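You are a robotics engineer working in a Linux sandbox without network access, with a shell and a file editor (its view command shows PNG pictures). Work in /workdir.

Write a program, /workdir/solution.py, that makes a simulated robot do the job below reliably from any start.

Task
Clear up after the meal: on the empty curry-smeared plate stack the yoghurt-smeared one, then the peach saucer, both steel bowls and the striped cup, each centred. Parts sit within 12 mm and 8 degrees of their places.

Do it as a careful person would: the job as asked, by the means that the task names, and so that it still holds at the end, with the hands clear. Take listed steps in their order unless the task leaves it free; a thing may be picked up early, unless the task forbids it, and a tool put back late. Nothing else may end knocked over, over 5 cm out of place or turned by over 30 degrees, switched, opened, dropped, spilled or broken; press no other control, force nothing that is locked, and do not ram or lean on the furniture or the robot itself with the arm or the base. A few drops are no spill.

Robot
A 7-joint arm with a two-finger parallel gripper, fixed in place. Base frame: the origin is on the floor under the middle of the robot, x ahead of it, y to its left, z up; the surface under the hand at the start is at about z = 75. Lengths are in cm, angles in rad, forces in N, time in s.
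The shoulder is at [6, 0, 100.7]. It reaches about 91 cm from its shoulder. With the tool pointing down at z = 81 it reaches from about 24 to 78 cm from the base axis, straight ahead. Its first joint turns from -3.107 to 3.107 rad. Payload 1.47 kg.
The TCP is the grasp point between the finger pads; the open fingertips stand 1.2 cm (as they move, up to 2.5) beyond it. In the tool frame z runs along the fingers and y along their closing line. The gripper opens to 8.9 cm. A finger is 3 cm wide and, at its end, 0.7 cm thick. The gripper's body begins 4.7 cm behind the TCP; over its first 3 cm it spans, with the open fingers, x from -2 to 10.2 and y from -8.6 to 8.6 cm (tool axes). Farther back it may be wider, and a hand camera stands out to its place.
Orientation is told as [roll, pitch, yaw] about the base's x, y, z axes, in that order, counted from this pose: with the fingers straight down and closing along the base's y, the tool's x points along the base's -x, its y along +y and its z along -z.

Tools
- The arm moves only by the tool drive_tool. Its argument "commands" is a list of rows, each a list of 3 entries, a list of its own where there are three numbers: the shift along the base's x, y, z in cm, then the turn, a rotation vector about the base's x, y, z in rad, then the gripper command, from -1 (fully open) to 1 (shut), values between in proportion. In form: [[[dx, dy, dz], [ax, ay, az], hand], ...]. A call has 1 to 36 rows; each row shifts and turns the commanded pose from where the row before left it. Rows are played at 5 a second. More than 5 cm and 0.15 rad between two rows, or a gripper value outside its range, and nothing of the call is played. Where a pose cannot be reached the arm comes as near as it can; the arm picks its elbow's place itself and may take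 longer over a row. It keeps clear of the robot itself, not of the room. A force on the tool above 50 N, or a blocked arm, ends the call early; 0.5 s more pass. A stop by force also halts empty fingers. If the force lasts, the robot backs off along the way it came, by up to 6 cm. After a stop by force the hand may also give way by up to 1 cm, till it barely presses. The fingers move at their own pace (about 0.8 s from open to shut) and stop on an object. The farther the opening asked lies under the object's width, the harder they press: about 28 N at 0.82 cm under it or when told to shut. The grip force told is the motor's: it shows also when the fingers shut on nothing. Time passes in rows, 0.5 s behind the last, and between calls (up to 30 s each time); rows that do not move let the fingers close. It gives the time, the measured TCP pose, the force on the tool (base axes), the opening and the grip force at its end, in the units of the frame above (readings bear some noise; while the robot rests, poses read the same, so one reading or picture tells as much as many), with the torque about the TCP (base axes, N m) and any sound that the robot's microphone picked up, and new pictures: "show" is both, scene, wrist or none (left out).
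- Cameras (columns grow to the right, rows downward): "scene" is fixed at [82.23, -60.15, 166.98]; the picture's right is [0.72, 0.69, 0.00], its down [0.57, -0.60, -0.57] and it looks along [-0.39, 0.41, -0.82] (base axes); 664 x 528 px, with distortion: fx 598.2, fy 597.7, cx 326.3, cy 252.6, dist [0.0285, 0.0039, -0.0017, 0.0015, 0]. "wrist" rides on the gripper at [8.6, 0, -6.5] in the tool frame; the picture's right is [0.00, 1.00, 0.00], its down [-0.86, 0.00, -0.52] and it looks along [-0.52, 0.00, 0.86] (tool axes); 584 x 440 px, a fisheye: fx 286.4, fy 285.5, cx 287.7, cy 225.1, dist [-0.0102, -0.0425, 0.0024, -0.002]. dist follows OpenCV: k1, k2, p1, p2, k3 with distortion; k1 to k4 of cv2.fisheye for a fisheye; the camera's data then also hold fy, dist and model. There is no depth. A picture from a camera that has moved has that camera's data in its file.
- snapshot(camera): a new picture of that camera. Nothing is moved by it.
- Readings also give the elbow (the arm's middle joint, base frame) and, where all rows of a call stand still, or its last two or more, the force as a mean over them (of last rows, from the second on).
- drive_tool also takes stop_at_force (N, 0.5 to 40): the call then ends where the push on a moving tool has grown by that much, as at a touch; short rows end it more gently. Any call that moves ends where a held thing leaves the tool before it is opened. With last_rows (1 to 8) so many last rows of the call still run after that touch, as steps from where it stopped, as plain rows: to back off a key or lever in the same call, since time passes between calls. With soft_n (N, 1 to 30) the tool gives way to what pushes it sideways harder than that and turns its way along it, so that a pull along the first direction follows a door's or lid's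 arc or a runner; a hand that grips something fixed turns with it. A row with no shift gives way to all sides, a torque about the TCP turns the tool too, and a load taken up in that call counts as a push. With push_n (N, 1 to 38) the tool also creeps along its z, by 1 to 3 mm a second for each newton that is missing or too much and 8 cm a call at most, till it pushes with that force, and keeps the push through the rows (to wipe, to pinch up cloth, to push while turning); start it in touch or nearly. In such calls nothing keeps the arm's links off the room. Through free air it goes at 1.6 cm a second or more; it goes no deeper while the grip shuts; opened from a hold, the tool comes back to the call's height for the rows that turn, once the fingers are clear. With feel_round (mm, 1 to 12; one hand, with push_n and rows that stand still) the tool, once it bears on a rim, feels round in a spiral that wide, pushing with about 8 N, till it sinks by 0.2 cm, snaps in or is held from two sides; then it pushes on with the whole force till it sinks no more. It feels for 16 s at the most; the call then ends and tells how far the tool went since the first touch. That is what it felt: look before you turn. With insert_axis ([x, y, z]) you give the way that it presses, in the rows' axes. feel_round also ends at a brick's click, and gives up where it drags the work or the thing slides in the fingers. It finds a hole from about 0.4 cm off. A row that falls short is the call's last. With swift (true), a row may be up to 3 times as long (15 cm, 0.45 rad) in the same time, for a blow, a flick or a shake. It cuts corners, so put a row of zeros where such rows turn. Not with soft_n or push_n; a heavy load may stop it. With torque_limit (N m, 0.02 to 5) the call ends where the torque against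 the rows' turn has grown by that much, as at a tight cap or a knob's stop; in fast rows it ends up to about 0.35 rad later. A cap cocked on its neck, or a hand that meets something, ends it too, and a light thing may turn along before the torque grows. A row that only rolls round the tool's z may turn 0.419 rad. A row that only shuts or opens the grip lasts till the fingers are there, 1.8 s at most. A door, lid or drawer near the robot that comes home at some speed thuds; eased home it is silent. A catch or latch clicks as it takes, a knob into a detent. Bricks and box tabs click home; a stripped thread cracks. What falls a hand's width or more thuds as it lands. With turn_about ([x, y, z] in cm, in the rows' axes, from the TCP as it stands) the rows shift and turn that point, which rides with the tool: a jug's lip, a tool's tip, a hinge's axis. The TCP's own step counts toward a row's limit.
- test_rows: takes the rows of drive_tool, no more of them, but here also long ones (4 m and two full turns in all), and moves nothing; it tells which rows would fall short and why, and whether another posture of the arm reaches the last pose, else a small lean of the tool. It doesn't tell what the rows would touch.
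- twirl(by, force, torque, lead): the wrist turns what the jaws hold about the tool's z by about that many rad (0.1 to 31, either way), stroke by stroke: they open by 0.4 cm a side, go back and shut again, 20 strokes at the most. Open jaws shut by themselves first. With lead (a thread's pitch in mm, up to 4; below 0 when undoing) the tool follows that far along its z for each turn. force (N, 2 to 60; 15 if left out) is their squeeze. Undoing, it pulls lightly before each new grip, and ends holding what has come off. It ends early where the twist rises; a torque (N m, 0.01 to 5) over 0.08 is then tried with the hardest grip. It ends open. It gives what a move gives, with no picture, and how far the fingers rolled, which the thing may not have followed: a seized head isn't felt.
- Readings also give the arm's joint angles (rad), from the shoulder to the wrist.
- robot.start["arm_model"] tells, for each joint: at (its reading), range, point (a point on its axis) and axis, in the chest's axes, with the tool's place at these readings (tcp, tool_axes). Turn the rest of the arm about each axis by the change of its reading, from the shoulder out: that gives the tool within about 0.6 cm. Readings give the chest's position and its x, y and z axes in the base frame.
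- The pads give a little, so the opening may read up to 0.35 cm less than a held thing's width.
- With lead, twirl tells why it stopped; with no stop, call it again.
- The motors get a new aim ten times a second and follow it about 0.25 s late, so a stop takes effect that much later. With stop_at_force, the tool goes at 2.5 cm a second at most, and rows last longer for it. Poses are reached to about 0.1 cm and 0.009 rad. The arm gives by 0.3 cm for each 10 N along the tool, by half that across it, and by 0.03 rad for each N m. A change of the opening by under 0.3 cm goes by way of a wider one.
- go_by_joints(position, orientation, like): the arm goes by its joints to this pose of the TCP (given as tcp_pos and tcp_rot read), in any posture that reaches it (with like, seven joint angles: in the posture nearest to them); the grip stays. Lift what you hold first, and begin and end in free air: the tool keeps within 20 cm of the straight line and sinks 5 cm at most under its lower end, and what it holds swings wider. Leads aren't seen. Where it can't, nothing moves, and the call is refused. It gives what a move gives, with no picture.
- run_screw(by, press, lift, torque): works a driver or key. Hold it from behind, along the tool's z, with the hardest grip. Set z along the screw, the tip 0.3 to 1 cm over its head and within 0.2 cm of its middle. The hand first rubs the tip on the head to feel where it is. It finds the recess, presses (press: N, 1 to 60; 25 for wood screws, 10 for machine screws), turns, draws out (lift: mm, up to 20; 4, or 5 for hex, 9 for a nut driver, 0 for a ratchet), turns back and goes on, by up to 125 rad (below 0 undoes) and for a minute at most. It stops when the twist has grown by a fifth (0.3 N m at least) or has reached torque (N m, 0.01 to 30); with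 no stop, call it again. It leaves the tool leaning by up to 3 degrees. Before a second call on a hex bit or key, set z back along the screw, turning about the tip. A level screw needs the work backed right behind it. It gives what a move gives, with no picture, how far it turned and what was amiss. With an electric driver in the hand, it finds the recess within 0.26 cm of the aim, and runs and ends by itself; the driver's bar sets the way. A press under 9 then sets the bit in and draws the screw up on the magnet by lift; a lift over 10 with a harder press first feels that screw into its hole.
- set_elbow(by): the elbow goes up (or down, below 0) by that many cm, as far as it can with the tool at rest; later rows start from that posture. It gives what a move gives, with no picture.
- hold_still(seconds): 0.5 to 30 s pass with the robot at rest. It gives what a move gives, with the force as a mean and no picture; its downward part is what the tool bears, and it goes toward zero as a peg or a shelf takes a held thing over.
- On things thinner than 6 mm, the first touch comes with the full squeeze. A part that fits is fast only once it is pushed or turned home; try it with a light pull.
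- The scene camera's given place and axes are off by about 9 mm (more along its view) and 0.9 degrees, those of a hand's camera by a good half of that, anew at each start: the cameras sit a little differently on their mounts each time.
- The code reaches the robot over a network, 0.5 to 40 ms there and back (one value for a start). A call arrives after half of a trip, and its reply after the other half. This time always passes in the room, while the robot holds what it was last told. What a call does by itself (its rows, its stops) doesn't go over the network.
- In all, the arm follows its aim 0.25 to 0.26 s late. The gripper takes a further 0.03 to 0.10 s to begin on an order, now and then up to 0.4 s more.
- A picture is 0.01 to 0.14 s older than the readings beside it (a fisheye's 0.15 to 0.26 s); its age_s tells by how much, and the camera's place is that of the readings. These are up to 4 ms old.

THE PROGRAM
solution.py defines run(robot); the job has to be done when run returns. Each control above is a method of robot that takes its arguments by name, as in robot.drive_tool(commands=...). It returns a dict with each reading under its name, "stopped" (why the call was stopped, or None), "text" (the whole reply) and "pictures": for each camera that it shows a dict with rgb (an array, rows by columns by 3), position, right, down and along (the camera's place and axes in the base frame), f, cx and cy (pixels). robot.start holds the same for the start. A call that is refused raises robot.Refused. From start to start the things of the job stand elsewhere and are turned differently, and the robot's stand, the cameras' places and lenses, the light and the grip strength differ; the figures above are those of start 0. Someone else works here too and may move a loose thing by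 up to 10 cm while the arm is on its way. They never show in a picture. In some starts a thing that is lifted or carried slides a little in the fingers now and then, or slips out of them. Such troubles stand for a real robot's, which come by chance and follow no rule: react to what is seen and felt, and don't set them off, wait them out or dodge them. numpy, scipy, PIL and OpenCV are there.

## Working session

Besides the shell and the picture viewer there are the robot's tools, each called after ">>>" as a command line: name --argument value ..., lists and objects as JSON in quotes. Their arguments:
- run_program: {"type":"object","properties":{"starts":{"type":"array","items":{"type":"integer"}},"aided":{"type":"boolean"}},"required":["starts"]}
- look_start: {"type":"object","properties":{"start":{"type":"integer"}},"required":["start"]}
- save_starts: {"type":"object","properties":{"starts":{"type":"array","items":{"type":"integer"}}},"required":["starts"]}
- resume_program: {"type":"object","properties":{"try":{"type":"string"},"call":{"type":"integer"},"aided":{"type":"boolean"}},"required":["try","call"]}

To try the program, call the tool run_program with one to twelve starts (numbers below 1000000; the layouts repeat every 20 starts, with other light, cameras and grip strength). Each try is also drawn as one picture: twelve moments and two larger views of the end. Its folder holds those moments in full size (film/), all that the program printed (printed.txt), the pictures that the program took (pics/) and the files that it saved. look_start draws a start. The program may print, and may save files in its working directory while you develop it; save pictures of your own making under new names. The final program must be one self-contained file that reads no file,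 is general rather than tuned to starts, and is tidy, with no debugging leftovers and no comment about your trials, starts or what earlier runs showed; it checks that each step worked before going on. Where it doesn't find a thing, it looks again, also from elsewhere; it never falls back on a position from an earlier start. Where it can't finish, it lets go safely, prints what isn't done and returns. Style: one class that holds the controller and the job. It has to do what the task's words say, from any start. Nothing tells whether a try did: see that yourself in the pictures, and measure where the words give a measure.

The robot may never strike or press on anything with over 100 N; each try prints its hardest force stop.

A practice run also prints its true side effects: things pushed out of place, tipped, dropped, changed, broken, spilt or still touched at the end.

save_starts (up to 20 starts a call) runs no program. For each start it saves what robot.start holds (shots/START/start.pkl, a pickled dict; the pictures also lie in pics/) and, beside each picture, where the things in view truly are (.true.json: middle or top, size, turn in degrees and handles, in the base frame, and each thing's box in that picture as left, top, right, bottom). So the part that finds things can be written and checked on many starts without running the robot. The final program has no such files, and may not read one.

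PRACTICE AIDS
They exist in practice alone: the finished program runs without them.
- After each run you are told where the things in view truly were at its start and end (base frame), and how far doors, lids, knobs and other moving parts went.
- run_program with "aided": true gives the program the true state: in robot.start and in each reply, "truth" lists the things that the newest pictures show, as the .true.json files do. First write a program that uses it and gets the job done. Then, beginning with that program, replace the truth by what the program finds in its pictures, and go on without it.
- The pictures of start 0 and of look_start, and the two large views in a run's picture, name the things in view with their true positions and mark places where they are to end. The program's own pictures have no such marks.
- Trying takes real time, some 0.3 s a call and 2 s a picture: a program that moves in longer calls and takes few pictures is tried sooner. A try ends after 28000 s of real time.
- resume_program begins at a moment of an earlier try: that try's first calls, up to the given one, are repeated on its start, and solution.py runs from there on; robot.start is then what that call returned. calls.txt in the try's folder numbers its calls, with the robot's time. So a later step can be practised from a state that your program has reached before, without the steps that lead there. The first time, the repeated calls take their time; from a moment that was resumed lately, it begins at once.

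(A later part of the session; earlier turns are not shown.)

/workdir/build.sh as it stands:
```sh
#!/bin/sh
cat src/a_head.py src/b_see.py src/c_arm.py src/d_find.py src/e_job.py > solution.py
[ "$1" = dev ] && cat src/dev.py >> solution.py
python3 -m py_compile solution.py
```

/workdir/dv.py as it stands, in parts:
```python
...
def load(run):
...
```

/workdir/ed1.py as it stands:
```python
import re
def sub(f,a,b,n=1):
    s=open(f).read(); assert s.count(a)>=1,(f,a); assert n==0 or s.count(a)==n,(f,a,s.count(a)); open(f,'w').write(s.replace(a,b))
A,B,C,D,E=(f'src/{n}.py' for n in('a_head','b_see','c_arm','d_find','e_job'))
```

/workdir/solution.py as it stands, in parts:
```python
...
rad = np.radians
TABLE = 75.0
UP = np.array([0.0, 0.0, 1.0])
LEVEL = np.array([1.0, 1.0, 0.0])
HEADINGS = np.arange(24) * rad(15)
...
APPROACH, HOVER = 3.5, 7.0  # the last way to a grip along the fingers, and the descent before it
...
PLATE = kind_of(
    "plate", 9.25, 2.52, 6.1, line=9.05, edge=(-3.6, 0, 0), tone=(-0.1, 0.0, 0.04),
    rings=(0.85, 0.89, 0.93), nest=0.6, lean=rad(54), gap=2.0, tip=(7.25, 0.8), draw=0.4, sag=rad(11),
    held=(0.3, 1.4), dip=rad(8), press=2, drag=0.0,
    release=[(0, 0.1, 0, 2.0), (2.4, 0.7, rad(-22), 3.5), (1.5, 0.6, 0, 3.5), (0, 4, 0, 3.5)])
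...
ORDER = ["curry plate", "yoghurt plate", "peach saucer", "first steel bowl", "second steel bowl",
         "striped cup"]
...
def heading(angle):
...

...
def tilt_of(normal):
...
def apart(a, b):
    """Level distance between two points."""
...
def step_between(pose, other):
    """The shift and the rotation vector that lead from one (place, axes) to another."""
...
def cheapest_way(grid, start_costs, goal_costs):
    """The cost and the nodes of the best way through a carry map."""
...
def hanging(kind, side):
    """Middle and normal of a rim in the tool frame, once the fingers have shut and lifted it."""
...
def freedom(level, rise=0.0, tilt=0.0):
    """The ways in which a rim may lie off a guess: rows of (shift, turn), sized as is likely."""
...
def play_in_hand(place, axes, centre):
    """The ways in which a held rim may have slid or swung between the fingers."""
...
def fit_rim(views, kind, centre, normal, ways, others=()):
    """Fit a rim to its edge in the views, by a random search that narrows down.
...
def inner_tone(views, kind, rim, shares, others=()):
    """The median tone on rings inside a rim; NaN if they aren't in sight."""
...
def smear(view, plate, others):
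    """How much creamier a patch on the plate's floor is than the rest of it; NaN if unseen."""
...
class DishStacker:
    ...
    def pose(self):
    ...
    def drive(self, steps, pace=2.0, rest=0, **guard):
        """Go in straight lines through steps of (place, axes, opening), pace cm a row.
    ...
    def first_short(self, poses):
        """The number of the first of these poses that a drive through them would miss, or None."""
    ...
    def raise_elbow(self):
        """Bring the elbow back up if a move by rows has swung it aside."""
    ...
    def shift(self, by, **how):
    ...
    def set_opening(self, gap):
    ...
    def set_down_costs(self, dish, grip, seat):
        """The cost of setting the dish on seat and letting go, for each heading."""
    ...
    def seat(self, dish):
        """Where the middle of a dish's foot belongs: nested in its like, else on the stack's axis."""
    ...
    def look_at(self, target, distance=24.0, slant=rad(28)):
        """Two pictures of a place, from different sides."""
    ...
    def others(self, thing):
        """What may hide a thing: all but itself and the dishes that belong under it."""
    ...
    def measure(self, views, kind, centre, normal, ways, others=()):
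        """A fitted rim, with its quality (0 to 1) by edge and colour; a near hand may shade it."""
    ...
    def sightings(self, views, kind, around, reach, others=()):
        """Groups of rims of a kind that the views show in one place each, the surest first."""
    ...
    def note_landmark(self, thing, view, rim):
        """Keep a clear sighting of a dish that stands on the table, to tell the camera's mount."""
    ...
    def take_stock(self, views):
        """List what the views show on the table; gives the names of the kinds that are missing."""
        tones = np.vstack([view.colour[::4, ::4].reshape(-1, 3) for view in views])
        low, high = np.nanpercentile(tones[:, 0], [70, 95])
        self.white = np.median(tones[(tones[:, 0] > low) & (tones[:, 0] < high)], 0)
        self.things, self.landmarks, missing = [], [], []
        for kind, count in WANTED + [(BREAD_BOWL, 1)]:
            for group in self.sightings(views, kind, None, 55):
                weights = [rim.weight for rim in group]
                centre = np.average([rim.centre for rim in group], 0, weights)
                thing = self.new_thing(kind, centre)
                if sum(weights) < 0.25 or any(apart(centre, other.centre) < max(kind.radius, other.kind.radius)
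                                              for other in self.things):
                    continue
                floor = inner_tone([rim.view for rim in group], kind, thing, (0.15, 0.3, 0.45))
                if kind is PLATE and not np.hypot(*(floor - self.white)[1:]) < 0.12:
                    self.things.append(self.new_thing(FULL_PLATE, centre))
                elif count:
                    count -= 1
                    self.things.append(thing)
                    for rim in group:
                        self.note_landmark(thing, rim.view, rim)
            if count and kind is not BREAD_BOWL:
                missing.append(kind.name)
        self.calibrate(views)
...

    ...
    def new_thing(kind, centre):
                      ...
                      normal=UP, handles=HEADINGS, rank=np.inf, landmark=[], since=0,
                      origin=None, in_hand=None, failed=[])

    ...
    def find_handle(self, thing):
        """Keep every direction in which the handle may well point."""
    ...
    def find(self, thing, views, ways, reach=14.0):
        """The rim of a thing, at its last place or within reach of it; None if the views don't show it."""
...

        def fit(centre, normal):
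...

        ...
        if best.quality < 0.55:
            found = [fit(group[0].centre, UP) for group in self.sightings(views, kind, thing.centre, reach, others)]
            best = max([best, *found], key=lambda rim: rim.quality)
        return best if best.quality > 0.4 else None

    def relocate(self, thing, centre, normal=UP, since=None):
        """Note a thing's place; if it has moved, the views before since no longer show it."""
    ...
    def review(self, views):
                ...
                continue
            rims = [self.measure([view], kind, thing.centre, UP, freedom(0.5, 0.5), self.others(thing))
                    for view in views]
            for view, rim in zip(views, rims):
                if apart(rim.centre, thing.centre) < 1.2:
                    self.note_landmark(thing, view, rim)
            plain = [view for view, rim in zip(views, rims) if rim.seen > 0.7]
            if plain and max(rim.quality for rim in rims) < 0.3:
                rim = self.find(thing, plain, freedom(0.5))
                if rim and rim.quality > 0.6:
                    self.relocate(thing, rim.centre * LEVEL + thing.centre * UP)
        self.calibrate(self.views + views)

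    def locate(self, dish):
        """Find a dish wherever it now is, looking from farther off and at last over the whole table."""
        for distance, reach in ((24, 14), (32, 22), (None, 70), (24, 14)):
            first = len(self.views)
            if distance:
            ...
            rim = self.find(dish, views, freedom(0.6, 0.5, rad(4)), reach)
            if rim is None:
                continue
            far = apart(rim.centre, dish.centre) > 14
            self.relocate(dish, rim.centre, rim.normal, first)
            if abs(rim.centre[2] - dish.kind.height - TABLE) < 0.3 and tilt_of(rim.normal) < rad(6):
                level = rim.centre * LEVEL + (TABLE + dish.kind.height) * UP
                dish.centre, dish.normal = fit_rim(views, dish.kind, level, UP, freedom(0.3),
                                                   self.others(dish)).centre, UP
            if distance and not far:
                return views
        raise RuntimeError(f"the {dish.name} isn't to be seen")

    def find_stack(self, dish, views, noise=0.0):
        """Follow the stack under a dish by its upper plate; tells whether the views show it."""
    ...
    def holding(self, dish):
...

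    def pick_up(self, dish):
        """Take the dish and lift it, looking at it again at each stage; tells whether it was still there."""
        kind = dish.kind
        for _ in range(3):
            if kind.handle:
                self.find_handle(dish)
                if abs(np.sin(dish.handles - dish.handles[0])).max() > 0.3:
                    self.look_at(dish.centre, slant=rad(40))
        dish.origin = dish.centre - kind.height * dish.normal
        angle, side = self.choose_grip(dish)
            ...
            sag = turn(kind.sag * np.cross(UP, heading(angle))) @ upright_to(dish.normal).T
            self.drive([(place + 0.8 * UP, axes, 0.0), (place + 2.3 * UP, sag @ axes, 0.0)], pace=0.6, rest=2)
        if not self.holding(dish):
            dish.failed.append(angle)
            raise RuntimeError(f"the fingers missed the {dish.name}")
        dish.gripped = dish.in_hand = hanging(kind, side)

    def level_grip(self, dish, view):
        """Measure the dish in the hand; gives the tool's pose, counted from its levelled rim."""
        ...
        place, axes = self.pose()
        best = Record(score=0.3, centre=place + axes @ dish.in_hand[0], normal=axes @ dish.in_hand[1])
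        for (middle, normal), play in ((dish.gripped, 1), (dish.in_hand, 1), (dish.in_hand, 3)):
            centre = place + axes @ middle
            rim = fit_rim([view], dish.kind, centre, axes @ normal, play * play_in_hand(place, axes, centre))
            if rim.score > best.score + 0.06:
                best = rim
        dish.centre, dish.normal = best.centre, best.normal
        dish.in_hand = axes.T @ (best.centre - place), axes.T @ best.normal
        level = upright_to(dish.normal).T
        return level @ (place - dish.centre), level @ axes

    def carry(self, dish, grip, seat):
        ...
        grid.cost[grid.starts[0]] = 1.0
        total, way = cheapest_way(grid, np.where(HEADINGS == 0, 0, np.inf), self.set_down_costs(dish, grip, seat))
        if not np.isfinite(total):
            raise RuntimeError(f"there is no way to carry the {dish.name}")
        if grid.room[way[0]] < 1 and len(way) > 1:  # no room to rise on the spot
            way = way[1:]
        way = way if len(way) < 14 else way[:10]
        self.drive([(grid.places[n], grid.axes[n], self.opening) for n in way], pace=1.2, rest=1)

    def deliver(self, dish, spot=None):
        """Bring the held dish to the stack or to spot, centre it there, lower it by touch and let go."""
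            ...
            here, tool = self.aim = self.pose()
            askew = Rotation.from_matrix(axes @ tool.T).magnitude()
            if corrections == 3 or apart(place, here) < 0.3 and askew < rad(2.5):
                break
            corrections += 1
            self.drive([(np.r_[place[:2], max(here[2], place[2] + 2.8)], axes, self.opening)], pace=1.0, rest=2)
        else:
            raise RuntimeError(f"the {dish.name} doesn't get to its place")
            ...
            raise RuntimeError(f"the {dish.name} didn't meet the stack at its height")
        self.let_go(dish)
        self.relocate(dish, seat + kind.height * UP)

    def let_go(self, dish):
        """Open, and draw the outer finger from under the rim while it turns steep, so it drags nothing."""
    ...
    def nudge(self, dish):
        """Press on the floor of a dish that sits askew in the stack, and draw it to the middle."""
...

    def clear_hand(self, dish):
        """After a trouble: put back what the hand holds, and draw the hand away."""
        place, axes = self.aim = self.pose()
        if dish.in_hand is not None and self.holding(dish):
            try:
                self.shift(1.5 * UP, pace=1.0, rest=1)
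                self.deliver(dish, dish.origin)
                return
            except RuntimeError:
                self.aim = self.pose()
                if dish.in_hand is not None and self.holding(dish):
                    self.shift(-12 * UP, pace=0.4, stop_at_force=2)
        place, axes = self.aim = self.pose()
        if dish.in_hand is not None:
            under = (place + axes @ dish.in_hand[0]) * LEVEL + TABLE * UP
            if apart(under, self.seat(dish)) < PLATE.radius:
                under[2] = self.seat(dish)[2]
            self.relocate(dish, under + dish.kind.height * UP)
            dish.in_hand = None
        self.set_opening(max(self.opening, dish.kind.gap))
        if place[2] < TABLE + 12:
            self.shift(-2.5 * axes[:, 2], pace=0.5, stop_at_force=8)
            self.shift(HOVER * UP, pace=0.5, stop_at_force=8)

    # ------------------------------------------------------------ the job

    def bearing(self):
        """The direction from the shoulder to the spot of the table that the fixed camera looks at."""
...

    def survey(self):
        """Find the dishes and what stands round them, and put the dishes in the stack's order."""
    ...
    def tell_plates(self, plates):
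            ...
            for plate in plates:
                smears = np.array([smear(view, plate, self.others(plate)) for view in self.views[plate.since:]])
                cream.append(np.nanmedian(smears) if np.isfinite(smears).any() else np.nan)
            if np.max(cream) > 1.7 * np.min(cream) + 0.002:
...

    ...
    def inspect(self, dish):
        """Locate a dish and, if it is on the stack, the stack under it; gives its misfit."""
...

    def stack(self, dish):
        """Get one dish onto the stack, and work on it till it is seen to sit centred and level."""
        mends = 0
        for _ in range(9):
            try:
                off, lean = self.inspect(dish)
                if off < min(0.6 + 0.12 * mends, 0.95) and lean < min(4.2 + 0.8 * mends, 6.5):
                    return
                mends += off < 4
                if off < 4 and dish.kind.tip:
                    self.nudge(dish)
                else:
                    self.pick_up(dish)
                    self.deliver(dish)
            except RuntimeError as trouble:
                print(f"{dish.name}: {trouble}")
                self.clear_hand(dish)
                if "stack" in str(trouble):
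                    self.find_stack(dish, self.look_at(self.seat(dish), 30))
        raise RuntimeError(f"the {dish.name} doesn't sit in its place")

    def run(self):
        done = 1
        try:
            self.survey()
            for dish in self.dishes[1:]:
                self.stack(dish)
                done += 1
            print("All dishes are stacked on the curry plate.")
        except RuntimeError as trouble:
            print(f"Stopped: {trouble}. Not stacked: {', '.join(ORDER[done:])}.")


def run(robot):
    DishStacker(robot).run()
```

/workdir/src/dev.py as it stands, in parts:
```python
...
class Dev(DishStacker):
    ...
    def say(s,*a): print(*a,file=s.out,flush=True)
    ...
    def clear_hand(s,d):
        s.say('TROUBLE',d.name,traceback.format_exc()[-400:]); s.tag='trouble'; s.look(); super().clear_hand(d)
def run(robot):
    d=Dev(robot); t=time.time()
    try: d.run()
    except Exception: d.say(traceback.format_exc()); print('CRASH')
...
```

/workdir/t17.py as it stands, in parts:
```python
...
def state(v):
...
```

View /workdir/v/s.png

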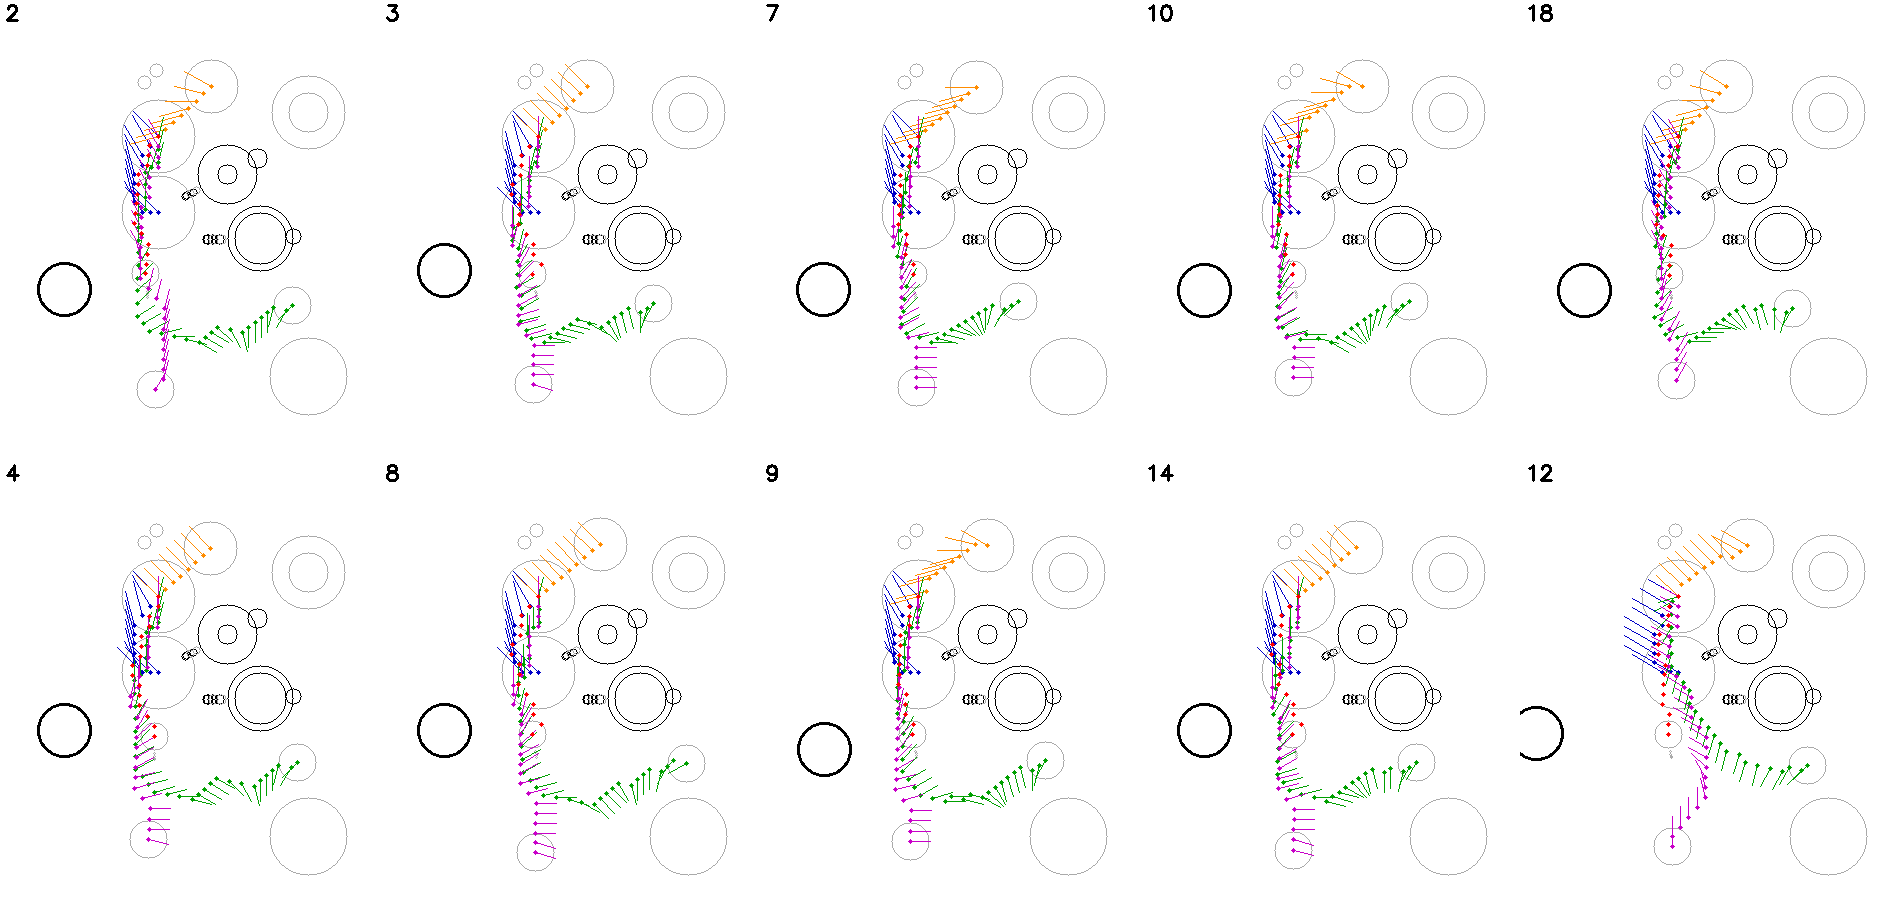

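```bash
cd /workdir && cat > e3.py <<'EOF'
from ed1 import *
sub(D,'''            rims = [self.measure([view], kind, thing.centre, UP, freedom(0.5, 0.5), self.others(thing))
                    for view in views]
            for view, rim in zip(views, rims):
                if apart(rim.centre, thing.centre) < 1.2:
                    self.note_landmark(thing, view, rim)
            plain = [view for view, rim in zip(views, rims) if rim.seen > 0.7]
            if plain and max(rim.quality for rim in rims) < 0.3:
                rim = self.find(thing, plain, freedom(0.5))
                if rim and rim.quality > 0.6:
                    self.relocate(thing, rim.centre * LEVEL + thing.centre * UP)
''','''            steep = [view for view in views
                     if apart(view.eye, thing.centre) < min(50, 2 * (view.eye[2] - thing.centre[2]))]
            rims = [self.measure([view], kind, thing.centre, UP, freedom(0.5, 0.5), self.others(thing))
                    for view in steep]
            for view, rim in zip(steep, rims):
                if apart(rim.centre, thing.centre) < 1.2:
                    self.note_landmark(thing, view, rim)
            plain = [view for view, rim in zip(steep, rims) if rim.seen > 0.7]
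            if plain and max(rim.quality for rim in rims) < 0.3:
                rim = self.find(thing, plain, freedom(0.5))
                if rim and rim.quality > 0.6 and abs(rim.centre[2] - thing.centre[2]) < 0.6:
                    self.relocate(thing, rim.centre * LEVEL + thing.centre * UP)
''')
sub(D,'''            found = [fit(group[0].centre, UP) for group in self.sightings(views, kind, thing.centre, reach, others)]
            best = max([best, *found], key=lambda rim: rim.quality)
''','''            groups = self.sightings(views, kind, thing.centre, reach, others)
            best = max([best, *(fit(group[0].centre, UP) for group in groups)], key=lambda rim: rim.quality)
''')
sub(D,'''            if rim is None:
                continue
            far = apart(rim.centre, dish.centre) > 14
            self.relocate(dish, rim.centre, rim.normal, first)
            if abs(rim.centre[2] - dish.kind.height - TABLE) < 0.3 and tilt_of(rim.normal) < rad(6):
                level = rim.centre * LEVEL + (TABLE + dish.kind.height) * UP
                dish.centre, dish.normal = fit_rim(views, dish.kind, level, UP, freedom(0.3),
                                                   self.others(dish)).centre, UP
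''','''            if rim is None:
                dish.centre, dish.normal = dish.centre * LEVEL + standing, UP
                continue
            far = apart(rim.centre, dish.centre) > 14
            self.relocate(dish, rim.centre, rim.normal, first)
            doubt = 0.3 if apart(rim.centre, self.dishes[0].centre) < PLATE.radius else 0.7
            if abs(rim.centre[2] - standing[2]) < doubt and tilt_of(rim.normal) < rad(6):
                level = fit_rim(views, dish.kind, rim.centre * LEVEL + standing, UP, freedom(0.3),
                                self.others(dish))
                dish.centre, dish.normal = level.centre, UP
''')
sub(D,'''        for distance, reach in ((24, 14), (32, 22), (None, 70), (24, 14)):
''','''        standing = (TABLE + dish.kind.height) * UP
        for distance, reach in ((24, 14), (32, 22), (None, 70), (24, 14)):
''')

sub(E,'''        """Take the dish and lift it, looking at it again at each stage; tells whether it was still there."""
        kind = dish.kind
        for _ in range(3):
            if kind.handle:
                self.find_handle(dish)
                if abs(np.sin(dish.handles - dish.handles[0])).max() > 0.3:
                    self.look_at(dish.centre, slant=rad(40))
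''','''        """Take the dish and lift it, looking at it again at each stage."""
        kind = dish.kind
        if kind.handle:
            self.sight_handle(dish)
''')
sub(E,'''    def pick_up(self, dish):''','''    def sight_handle(self, cup):
        """Look till it is plain how the cup's handle lies; among dishes, its last known way is surer."""
        if len(cup.handles) == 1 and apart(cup.centre, self.seat(cup)) < PLATE.radius:
            return
        for slant in (40, 25, None):
            self.find_handle(cup)
            if slant is None or abs(np.sin(cup.handles - cup.handles[0])).max() < 0.3:
                return
            self.look_at(cup.centre, slant=rad(slant))

    def pick_up(self, dish):''')
sub(E,'''            self.drive([(place + 0.8 * UP, axes, 0.0), (place + 2.3 * UP, sag @ axes, 0.0)], pace=0.6, rest=2)
''','''            self.drive([(place + 0.8 * UP, axes, 0.0), (place + 2.3 * UP, sag @ axes, 0.0)], 0.6, rest=2)
''')
sub(E,'''        dish.gripped = dish.in_hand = hanging(kind, side)
''','''        dish.gripped = dish.in_hand = hanging(kind, side)
        dish.handles_in_hand = heading(dish.handles) @ axes
''')
sub(E,'''        best = Record(score=0.3, centre=place + axes @ dish.in_hand[0], normal=axes @ dish.in_hand[1])
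        for (middle, normal), play in ((dish.gripped, 1), (dish.in_hand, 1), (dish.in_hand, 3)):
            centre = place + axes @ middle
            rim = fit_rim([view], dish.kind, centre, axes @ normal, play * play_in_hand(place, axes, centre))
            if rim.score > best.score + 0.06:
                best = rim
        dish.centre, dish.normal = best.centre, best.normal
        dish.in_hand = axes.T @ (best.centre - place), axes.T @ best.normal
''','''        score = 0.3
        for (middle, normal), play, lead in ((dish.gripped, 1, 0.05), (dish.in_hand, 1, 0.1),
                                             (dish.in_hand, 3, 0.15)):
            centre = place + axes @ middle
            rim = fit_rim([view], dish.kind, centre, axes @ normal, play * play_in_hand(place, axes, centre))
            if rim.score > score + lead:
                slide = axes.T @ (rim.centre - place) - dish.gripped[0]
                trust = slide @ slide / (slide @ slide + 0.25)  # a small slide is mostly the picture's error
                score, dish.in_hand = rim.score, (dish.gripped[0] + trust * slide, axes.T @ rim.normal)
        dish.centre, dish.normal = place + axes @ dish.in_hand[0], axes @ dish.in_hand[1]
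''')
sub(E,'''        total, way = cheapest_way(grid, np.where(HEADINGS == 0, 0, np.inf), self.set_down_costs(dish, grip, seat))
        if not np.isfinite(total):
            raise RuntimeError(f"there is no way to carry the {dish.name}")
        if grid.room[way[0]] < 1 and len(way) > 1:  # no room to rise on the spot
            way = way[1:]
        way = way if len(way) < 14 else way[:10]
        self.drive([(grid.places[n], grid.axes[n], self.opening) for n in way], pace=1.2, rest=1)
''','''        goal_costs = self.set_down_costs(dish, grip, seat)
        self.raise_elbow()
        for _ in range(8):
            total, way = cheapest_way(grid, np.where(HEADINGS == 0, 0, np.inf), goal_costs)
            if not np.isfinite(total):
                raise RuntimeError(f"there is no way to carry the {dish.name}")
            if grid.room[way[0]] < 1 and len(way) > 1:  # no room to rise on the spot
                way = way[1:]
            short = self.first_short([(grid.places[n], grid.axes[n]) for n in way])
            if short is None:
                break
            grid.cost[np.linalg.norm(grid.places - grid.places[way[short]], axis=1) < 2.5] += 60
        way = way if len(way) < 14 else way[:10]
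        self.drive([(grid.places[n], grid.axes[n], self.opening) for n in way], pace=1.2, rest=1)
''')
sub(E,'''            askew = Rotation.from_matrix(axes @ tool.T).magnitude()
            if corrections''','''            askew = np.linalg.norm(step_between((here, tool), (place, axes))[1])
            if corrections''')
sub(E,'''            self.drive([(np.r_[place[:2], max(here[2], place[2] + 2.8)], axes, self.opening)], pace=1.0, rest=2)
''','''            over = np.r_[place[:2], max(here[2], place[2] + 2.8)]
            self.drive([(over, axes, self.opening)], pace=1.0, rest=2)
''')
sub(E,'''        self.let_go(dish)
        self.relocate(dish, seat + kind.height * UP)
''','''        handles = dish.handles_in_hand @ axes.T
        dish.centre, dish.normal, dish.since = seat + kind.height * UP, UP, len(self.views)
        dish.handles = np.arctan2(handles[:, 1], handles[:, 0])
        self.let_go(dish)
''')
s=open(E).read()
a=s.index('    def clear_hand'); b=s.index('    # ------------------------------------------------------------ the job')
s=s[:a]+'''    def clear_hand(self, dish):
        """After a trouble: put back what the hand holds, or else set it down, and draw the hand away."""
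        for spot in (dish.origin, dish.origin, None):
            self.aim = self.pose()
            if dish.in_hand is None or not self.holding(dish):
                break
            with suppress(RuntimeError):
                if spot is None:
                    self.shift(-12 * UP, pace=0.4, stop_at_force=2)
                else:
                    self.shift(UP, pace=1.0, rest=1)
            if spot is not None:
                with suppress(RuntimeError):
                    return self.deliver(dish, spot)
        place, axes = self.aim = self.pose()
        if dish.in_hand is not None:
            under = (place + axes @ dish.in_hand[0]) * LEVEL + TABLE * UP
            if apart(under, self.seat(dish)) < PLATE.radius:
                under[2] = self.seat(dish)[2]
            dish.centre, dish.normal, dish.since = under + dish.kind.height * UP, UP, len(self.views)
            dish.in_hand, dish.handles = None, HEADINGS
        self.set_opening(max(self.opening, dish.kind.gap))
        if place[2] < TABLE + 12:
            self.shift(-2.5 * axes[:, 2], pace=0.5, stop_at_force=8)
            self.shift(HOVER * UP, pace=0.5, stop_at_force=8)

'''+s[b:]
a=s.index('    def stack(self'); b=s.index('def run(robot)')
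s=s[:a]+'''    def stack(self, dish):
        """Get one dish onto the stack, and work on it till it is seen to sit centred and level."""
        mends, troubled = 0, False
        for _ in range(12):
            try:
                if troubled:
                    self.clear_hand(dish)
                    self.find_stack(dish, self.look_at(self.seat(dish), 30))
                    troubled = False
                off, lean = self.inspect(dish)
                if off < min(0.6 + 0.12 * mends, 0.95) and lean < min(4.2 + 0.8 * mends, 6.5):
                    return
                mends += off < 4
                if off < 4 and dish.kind.tip:
                    self.nudge(dish)
                else:
                    self.pick_up(dish)
                    self.deliver(dish)
            except RuntimeError as trouble:
                print(f"{dish.name}: {trouble}")
                troubled = True
        with suppress(RuntimeError):
            self.clear_hand(dish)
        raise RuntimeError(f"the {dish.name} doesn't sit in its place")

    def run(self):
        done = 1
        try:
            self.survey()
            for dish in self.dishes[1:]:
                self.stack(dish)
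                done += 1
            print("All dishes are stacked on the curry plate.")
        except RuntimeError as trouble:
            print(f"Stopped: {trouble}. Not stacked: {', '.join(ORDER[done:])}.")


'''+s[b:]
open(E,'w').write(s)
sub(E,'''                smears = np.array([smear(view, plate, self.others(plate)) for view in self.views[plate.since:]])
''','''                smears = [smear(view, plate, self.others(plate)) for view in self.views[plate.since:]]
''')
sub(D,'''                if sum(weights) < 0.25 or any(apart(centre, other.centre) < max(kind.radius, other.kind.radius)
                                              for other in self.things):
''','''                taken = any(apart(centre, other.centre) < max(kind.radius, other.kind.radius)
                            for other in self.things)
                if taken or sum(weights) < 0.25:
''')
sub(D,'''                      origin=None, in_hand=None, failed=[])''','''                      origin=None, gripped=None, in_hand=None, handles_in_hand=None, failed=[])''')
EOF
python3 e3.py && sh build.sh && awk 'length>110{print FILENAME": "FNR": "length}' solution.py; cat > t19.py <<'EOF'
from t17 import *
for run in ('runs/010_start2','runs/010_start5'):
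    V=load(run)
    for i,v in enumerate(V):
        if v.tag=='survey' or v.tag=='trouble': continue
        d=state(v)
        if len(d.dishes)<6: continue
        out=[]
        for t in d.dishes[:2]:
            if t.in_hand is not None or np.linalg.norm(v.eye-t.centre)>40: continue
            if t.rank==0 and apart(d.dishes[1].centre,t.centre)<3: continue
            f=d.measure([v],PLATE,t.centre,t.normal,freedom(.5,.1),d.others(t))
            if f.seen>.25: out.append(f'{t.name[:3]} s{f.score:.2f} seen{f.seen:.2f} q{f.quality:.2f} {inner_tone([v],PLATE,f,PLATE.rings,d.others(t))-d.white} d{np.linalg.norm(v.eye-t.centre):.0f}')
        if out and (i%3==0 or any(float(o.split(' q')[1][:4])<.5 for o in out)): print(run[-1],i,v.tag,*out)
EOF
python3 t19.py
```

```text
2 9 look yoghurt plate cur s0.93 seen0.57 q0.91 [0.04 0.02 0.05] d36 yog s0.73 seen0.89 q0.72 [0.04 0.02 0.04] d24
2 12 hover yoghurt plate cur s0.76 seen0.33 q0.75 [-0.12  0.02  0.04] d9 yog s0.98 seen0.81 q0.95 [0.11 0.02 0.04] d20
2 18 look yoghurt plate yog s0.70 seen0.93 q0.69 [-0.16  0.02  0.05] d24
2 21 hover peach saucer yog s0.99 seen0.27 q0.86 [-0.07  0.02  0.05] d25
2 27 look peach saucer yog s0.67 seen0.89 q0.66 [-0.07  0.02  0.05] d24
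2 42 hand first steel bowl yog s0.94 seen0.65 q0.93 [-0.03  0.02  0.04] d24
2 45 hand first steel bowl yog s0.75 seen0.93 q0.73 [-0.05  0.02  0.05] d29
2 54 hand first steel bowl yog s0.58 seen0.78 q0.57 [-0.12  0.02  0.04] d30
5 9 look yoghurt plate cur s0.69 seen0.65 q0.68 [0.01 0.02 0.04] d23 yog s0.85 seen0.84 q0.83 [0.12 0.01 0.04] d25
5 12 hover yoghurt plate cur s0.96 seen0.31 q0.95 [0.03 0.01 0.04] d17 yog s0.90 seen0.85 q0.89 [0.06 0.02 0.04] d21
5 21 look peach saucer yog s0.81 seen0.36 q0.80 [0.1  0.01 0.04] d23
5 27 hand peach saucer yog s0.70 seen0.48 q0.62 [-0.39  0.03  0.06] d19
5 30 look peach saucer yog s0.75 seen0.88 q0.74 [0.   0.02 0.04] d25
5 45 hand first steel bowl yog s0.61 seen0.56 q0.61 [-0.4   0.02  0.05] d17
5 57 look second steel bowl yog s0.64 seen0.94 q0.63 [-0.19  0.02  0.05] d27
5 60 look second steel bowl yog s0.79 seen0.90 q0.78 [-0.07  0.02  0.05] d27
5 69 hand striped cup yog s0.68 seen0.77 q0.68 [-0.14  0.02  0.05] d19
5 72 hand striped cup yog s0.61 seen0.68 q0.60 [-0.28  0.02  0.05] d20
5 78 look striped cup yog s0.89 seen0.41 q0.86 [-0.28  0.02  0.06] d37
5 84 hand striped cup yog s0.67 seen0.79 q0.66 [-0.13  0.02  0.05] d20
5 87 hand striped cup yog s0.66 seen0.65 q0.65 [-0.3   0.02  0.05] d20
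5 90 hand striped cup yog s0.85 seen1.00 q0.84 [-0.19  0.02  0.05] d31
5 99 hand striped cup yog s0.64 seen0.67 q0.63 [-0.31  0.02  0.05] d19
5 102 look striped cup yog s0.86 seen0.83 q0.85 [-0.08  0.02  0.04] d30
5 105 look striped cup yog s0.87 seen0.83 q0.85 [-0.02  0.02  0.04] d30
5 108 hover striped cup yog s0.77 seen1.00 q0.76 [-0.16  0.02  0.05] d25
5 111 hand striped cup yog s0.73 seen0.66 q0.71 [-0.29  0.02  0.05] d17
5 114 look striped cup yog s0.83 seen1.00 q0.82 [-0.14  0.02  0.05] d31
```

```bash
cd /workdir && cat > e4.py <<'EOF'
from ed1 import *
F='src/dev.py'
sub(F,'''s.say('TROUBLE',d.name,traceback.format_exc()[-400:]); s.tag''','''s.tag''')
sub(F,'''def run(robot):
    d=Dev(robot); t=time.time()
''','''    def first_short(s,p):
        r=super().first_short(p)
        if r is not None: s.say('SHORT',r,len(p),p[r][0])
        return r
def run(robot):
    global print
    import builtins
    d=Dev(robot); t=time.time()
    def print(*a,**k):
        builtins.print(*a,**k)
        if not k: builtins.print('TROUBLE',*a,file=d.out,flush=True)
''')
EOF
python3 e4.py && sh build.sh dev && cat > lg.sh <<'EOF'
#!/bin/sh
for r in "$@"; do echo "== $r"; grep 'INSPECT\|TROUBLE\|NUDGE\|SHORT\|REFUSED\|Error\|real\|set_e' $r/log.txt | grep -v 'INSPECT.*\[ *[0-9][0-9]\.[0-9]* .*\] err' | sed 's/INSPECT //; s/| base.*//' | cut -c1-150; done
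EOF
```

```text
(no output)
```

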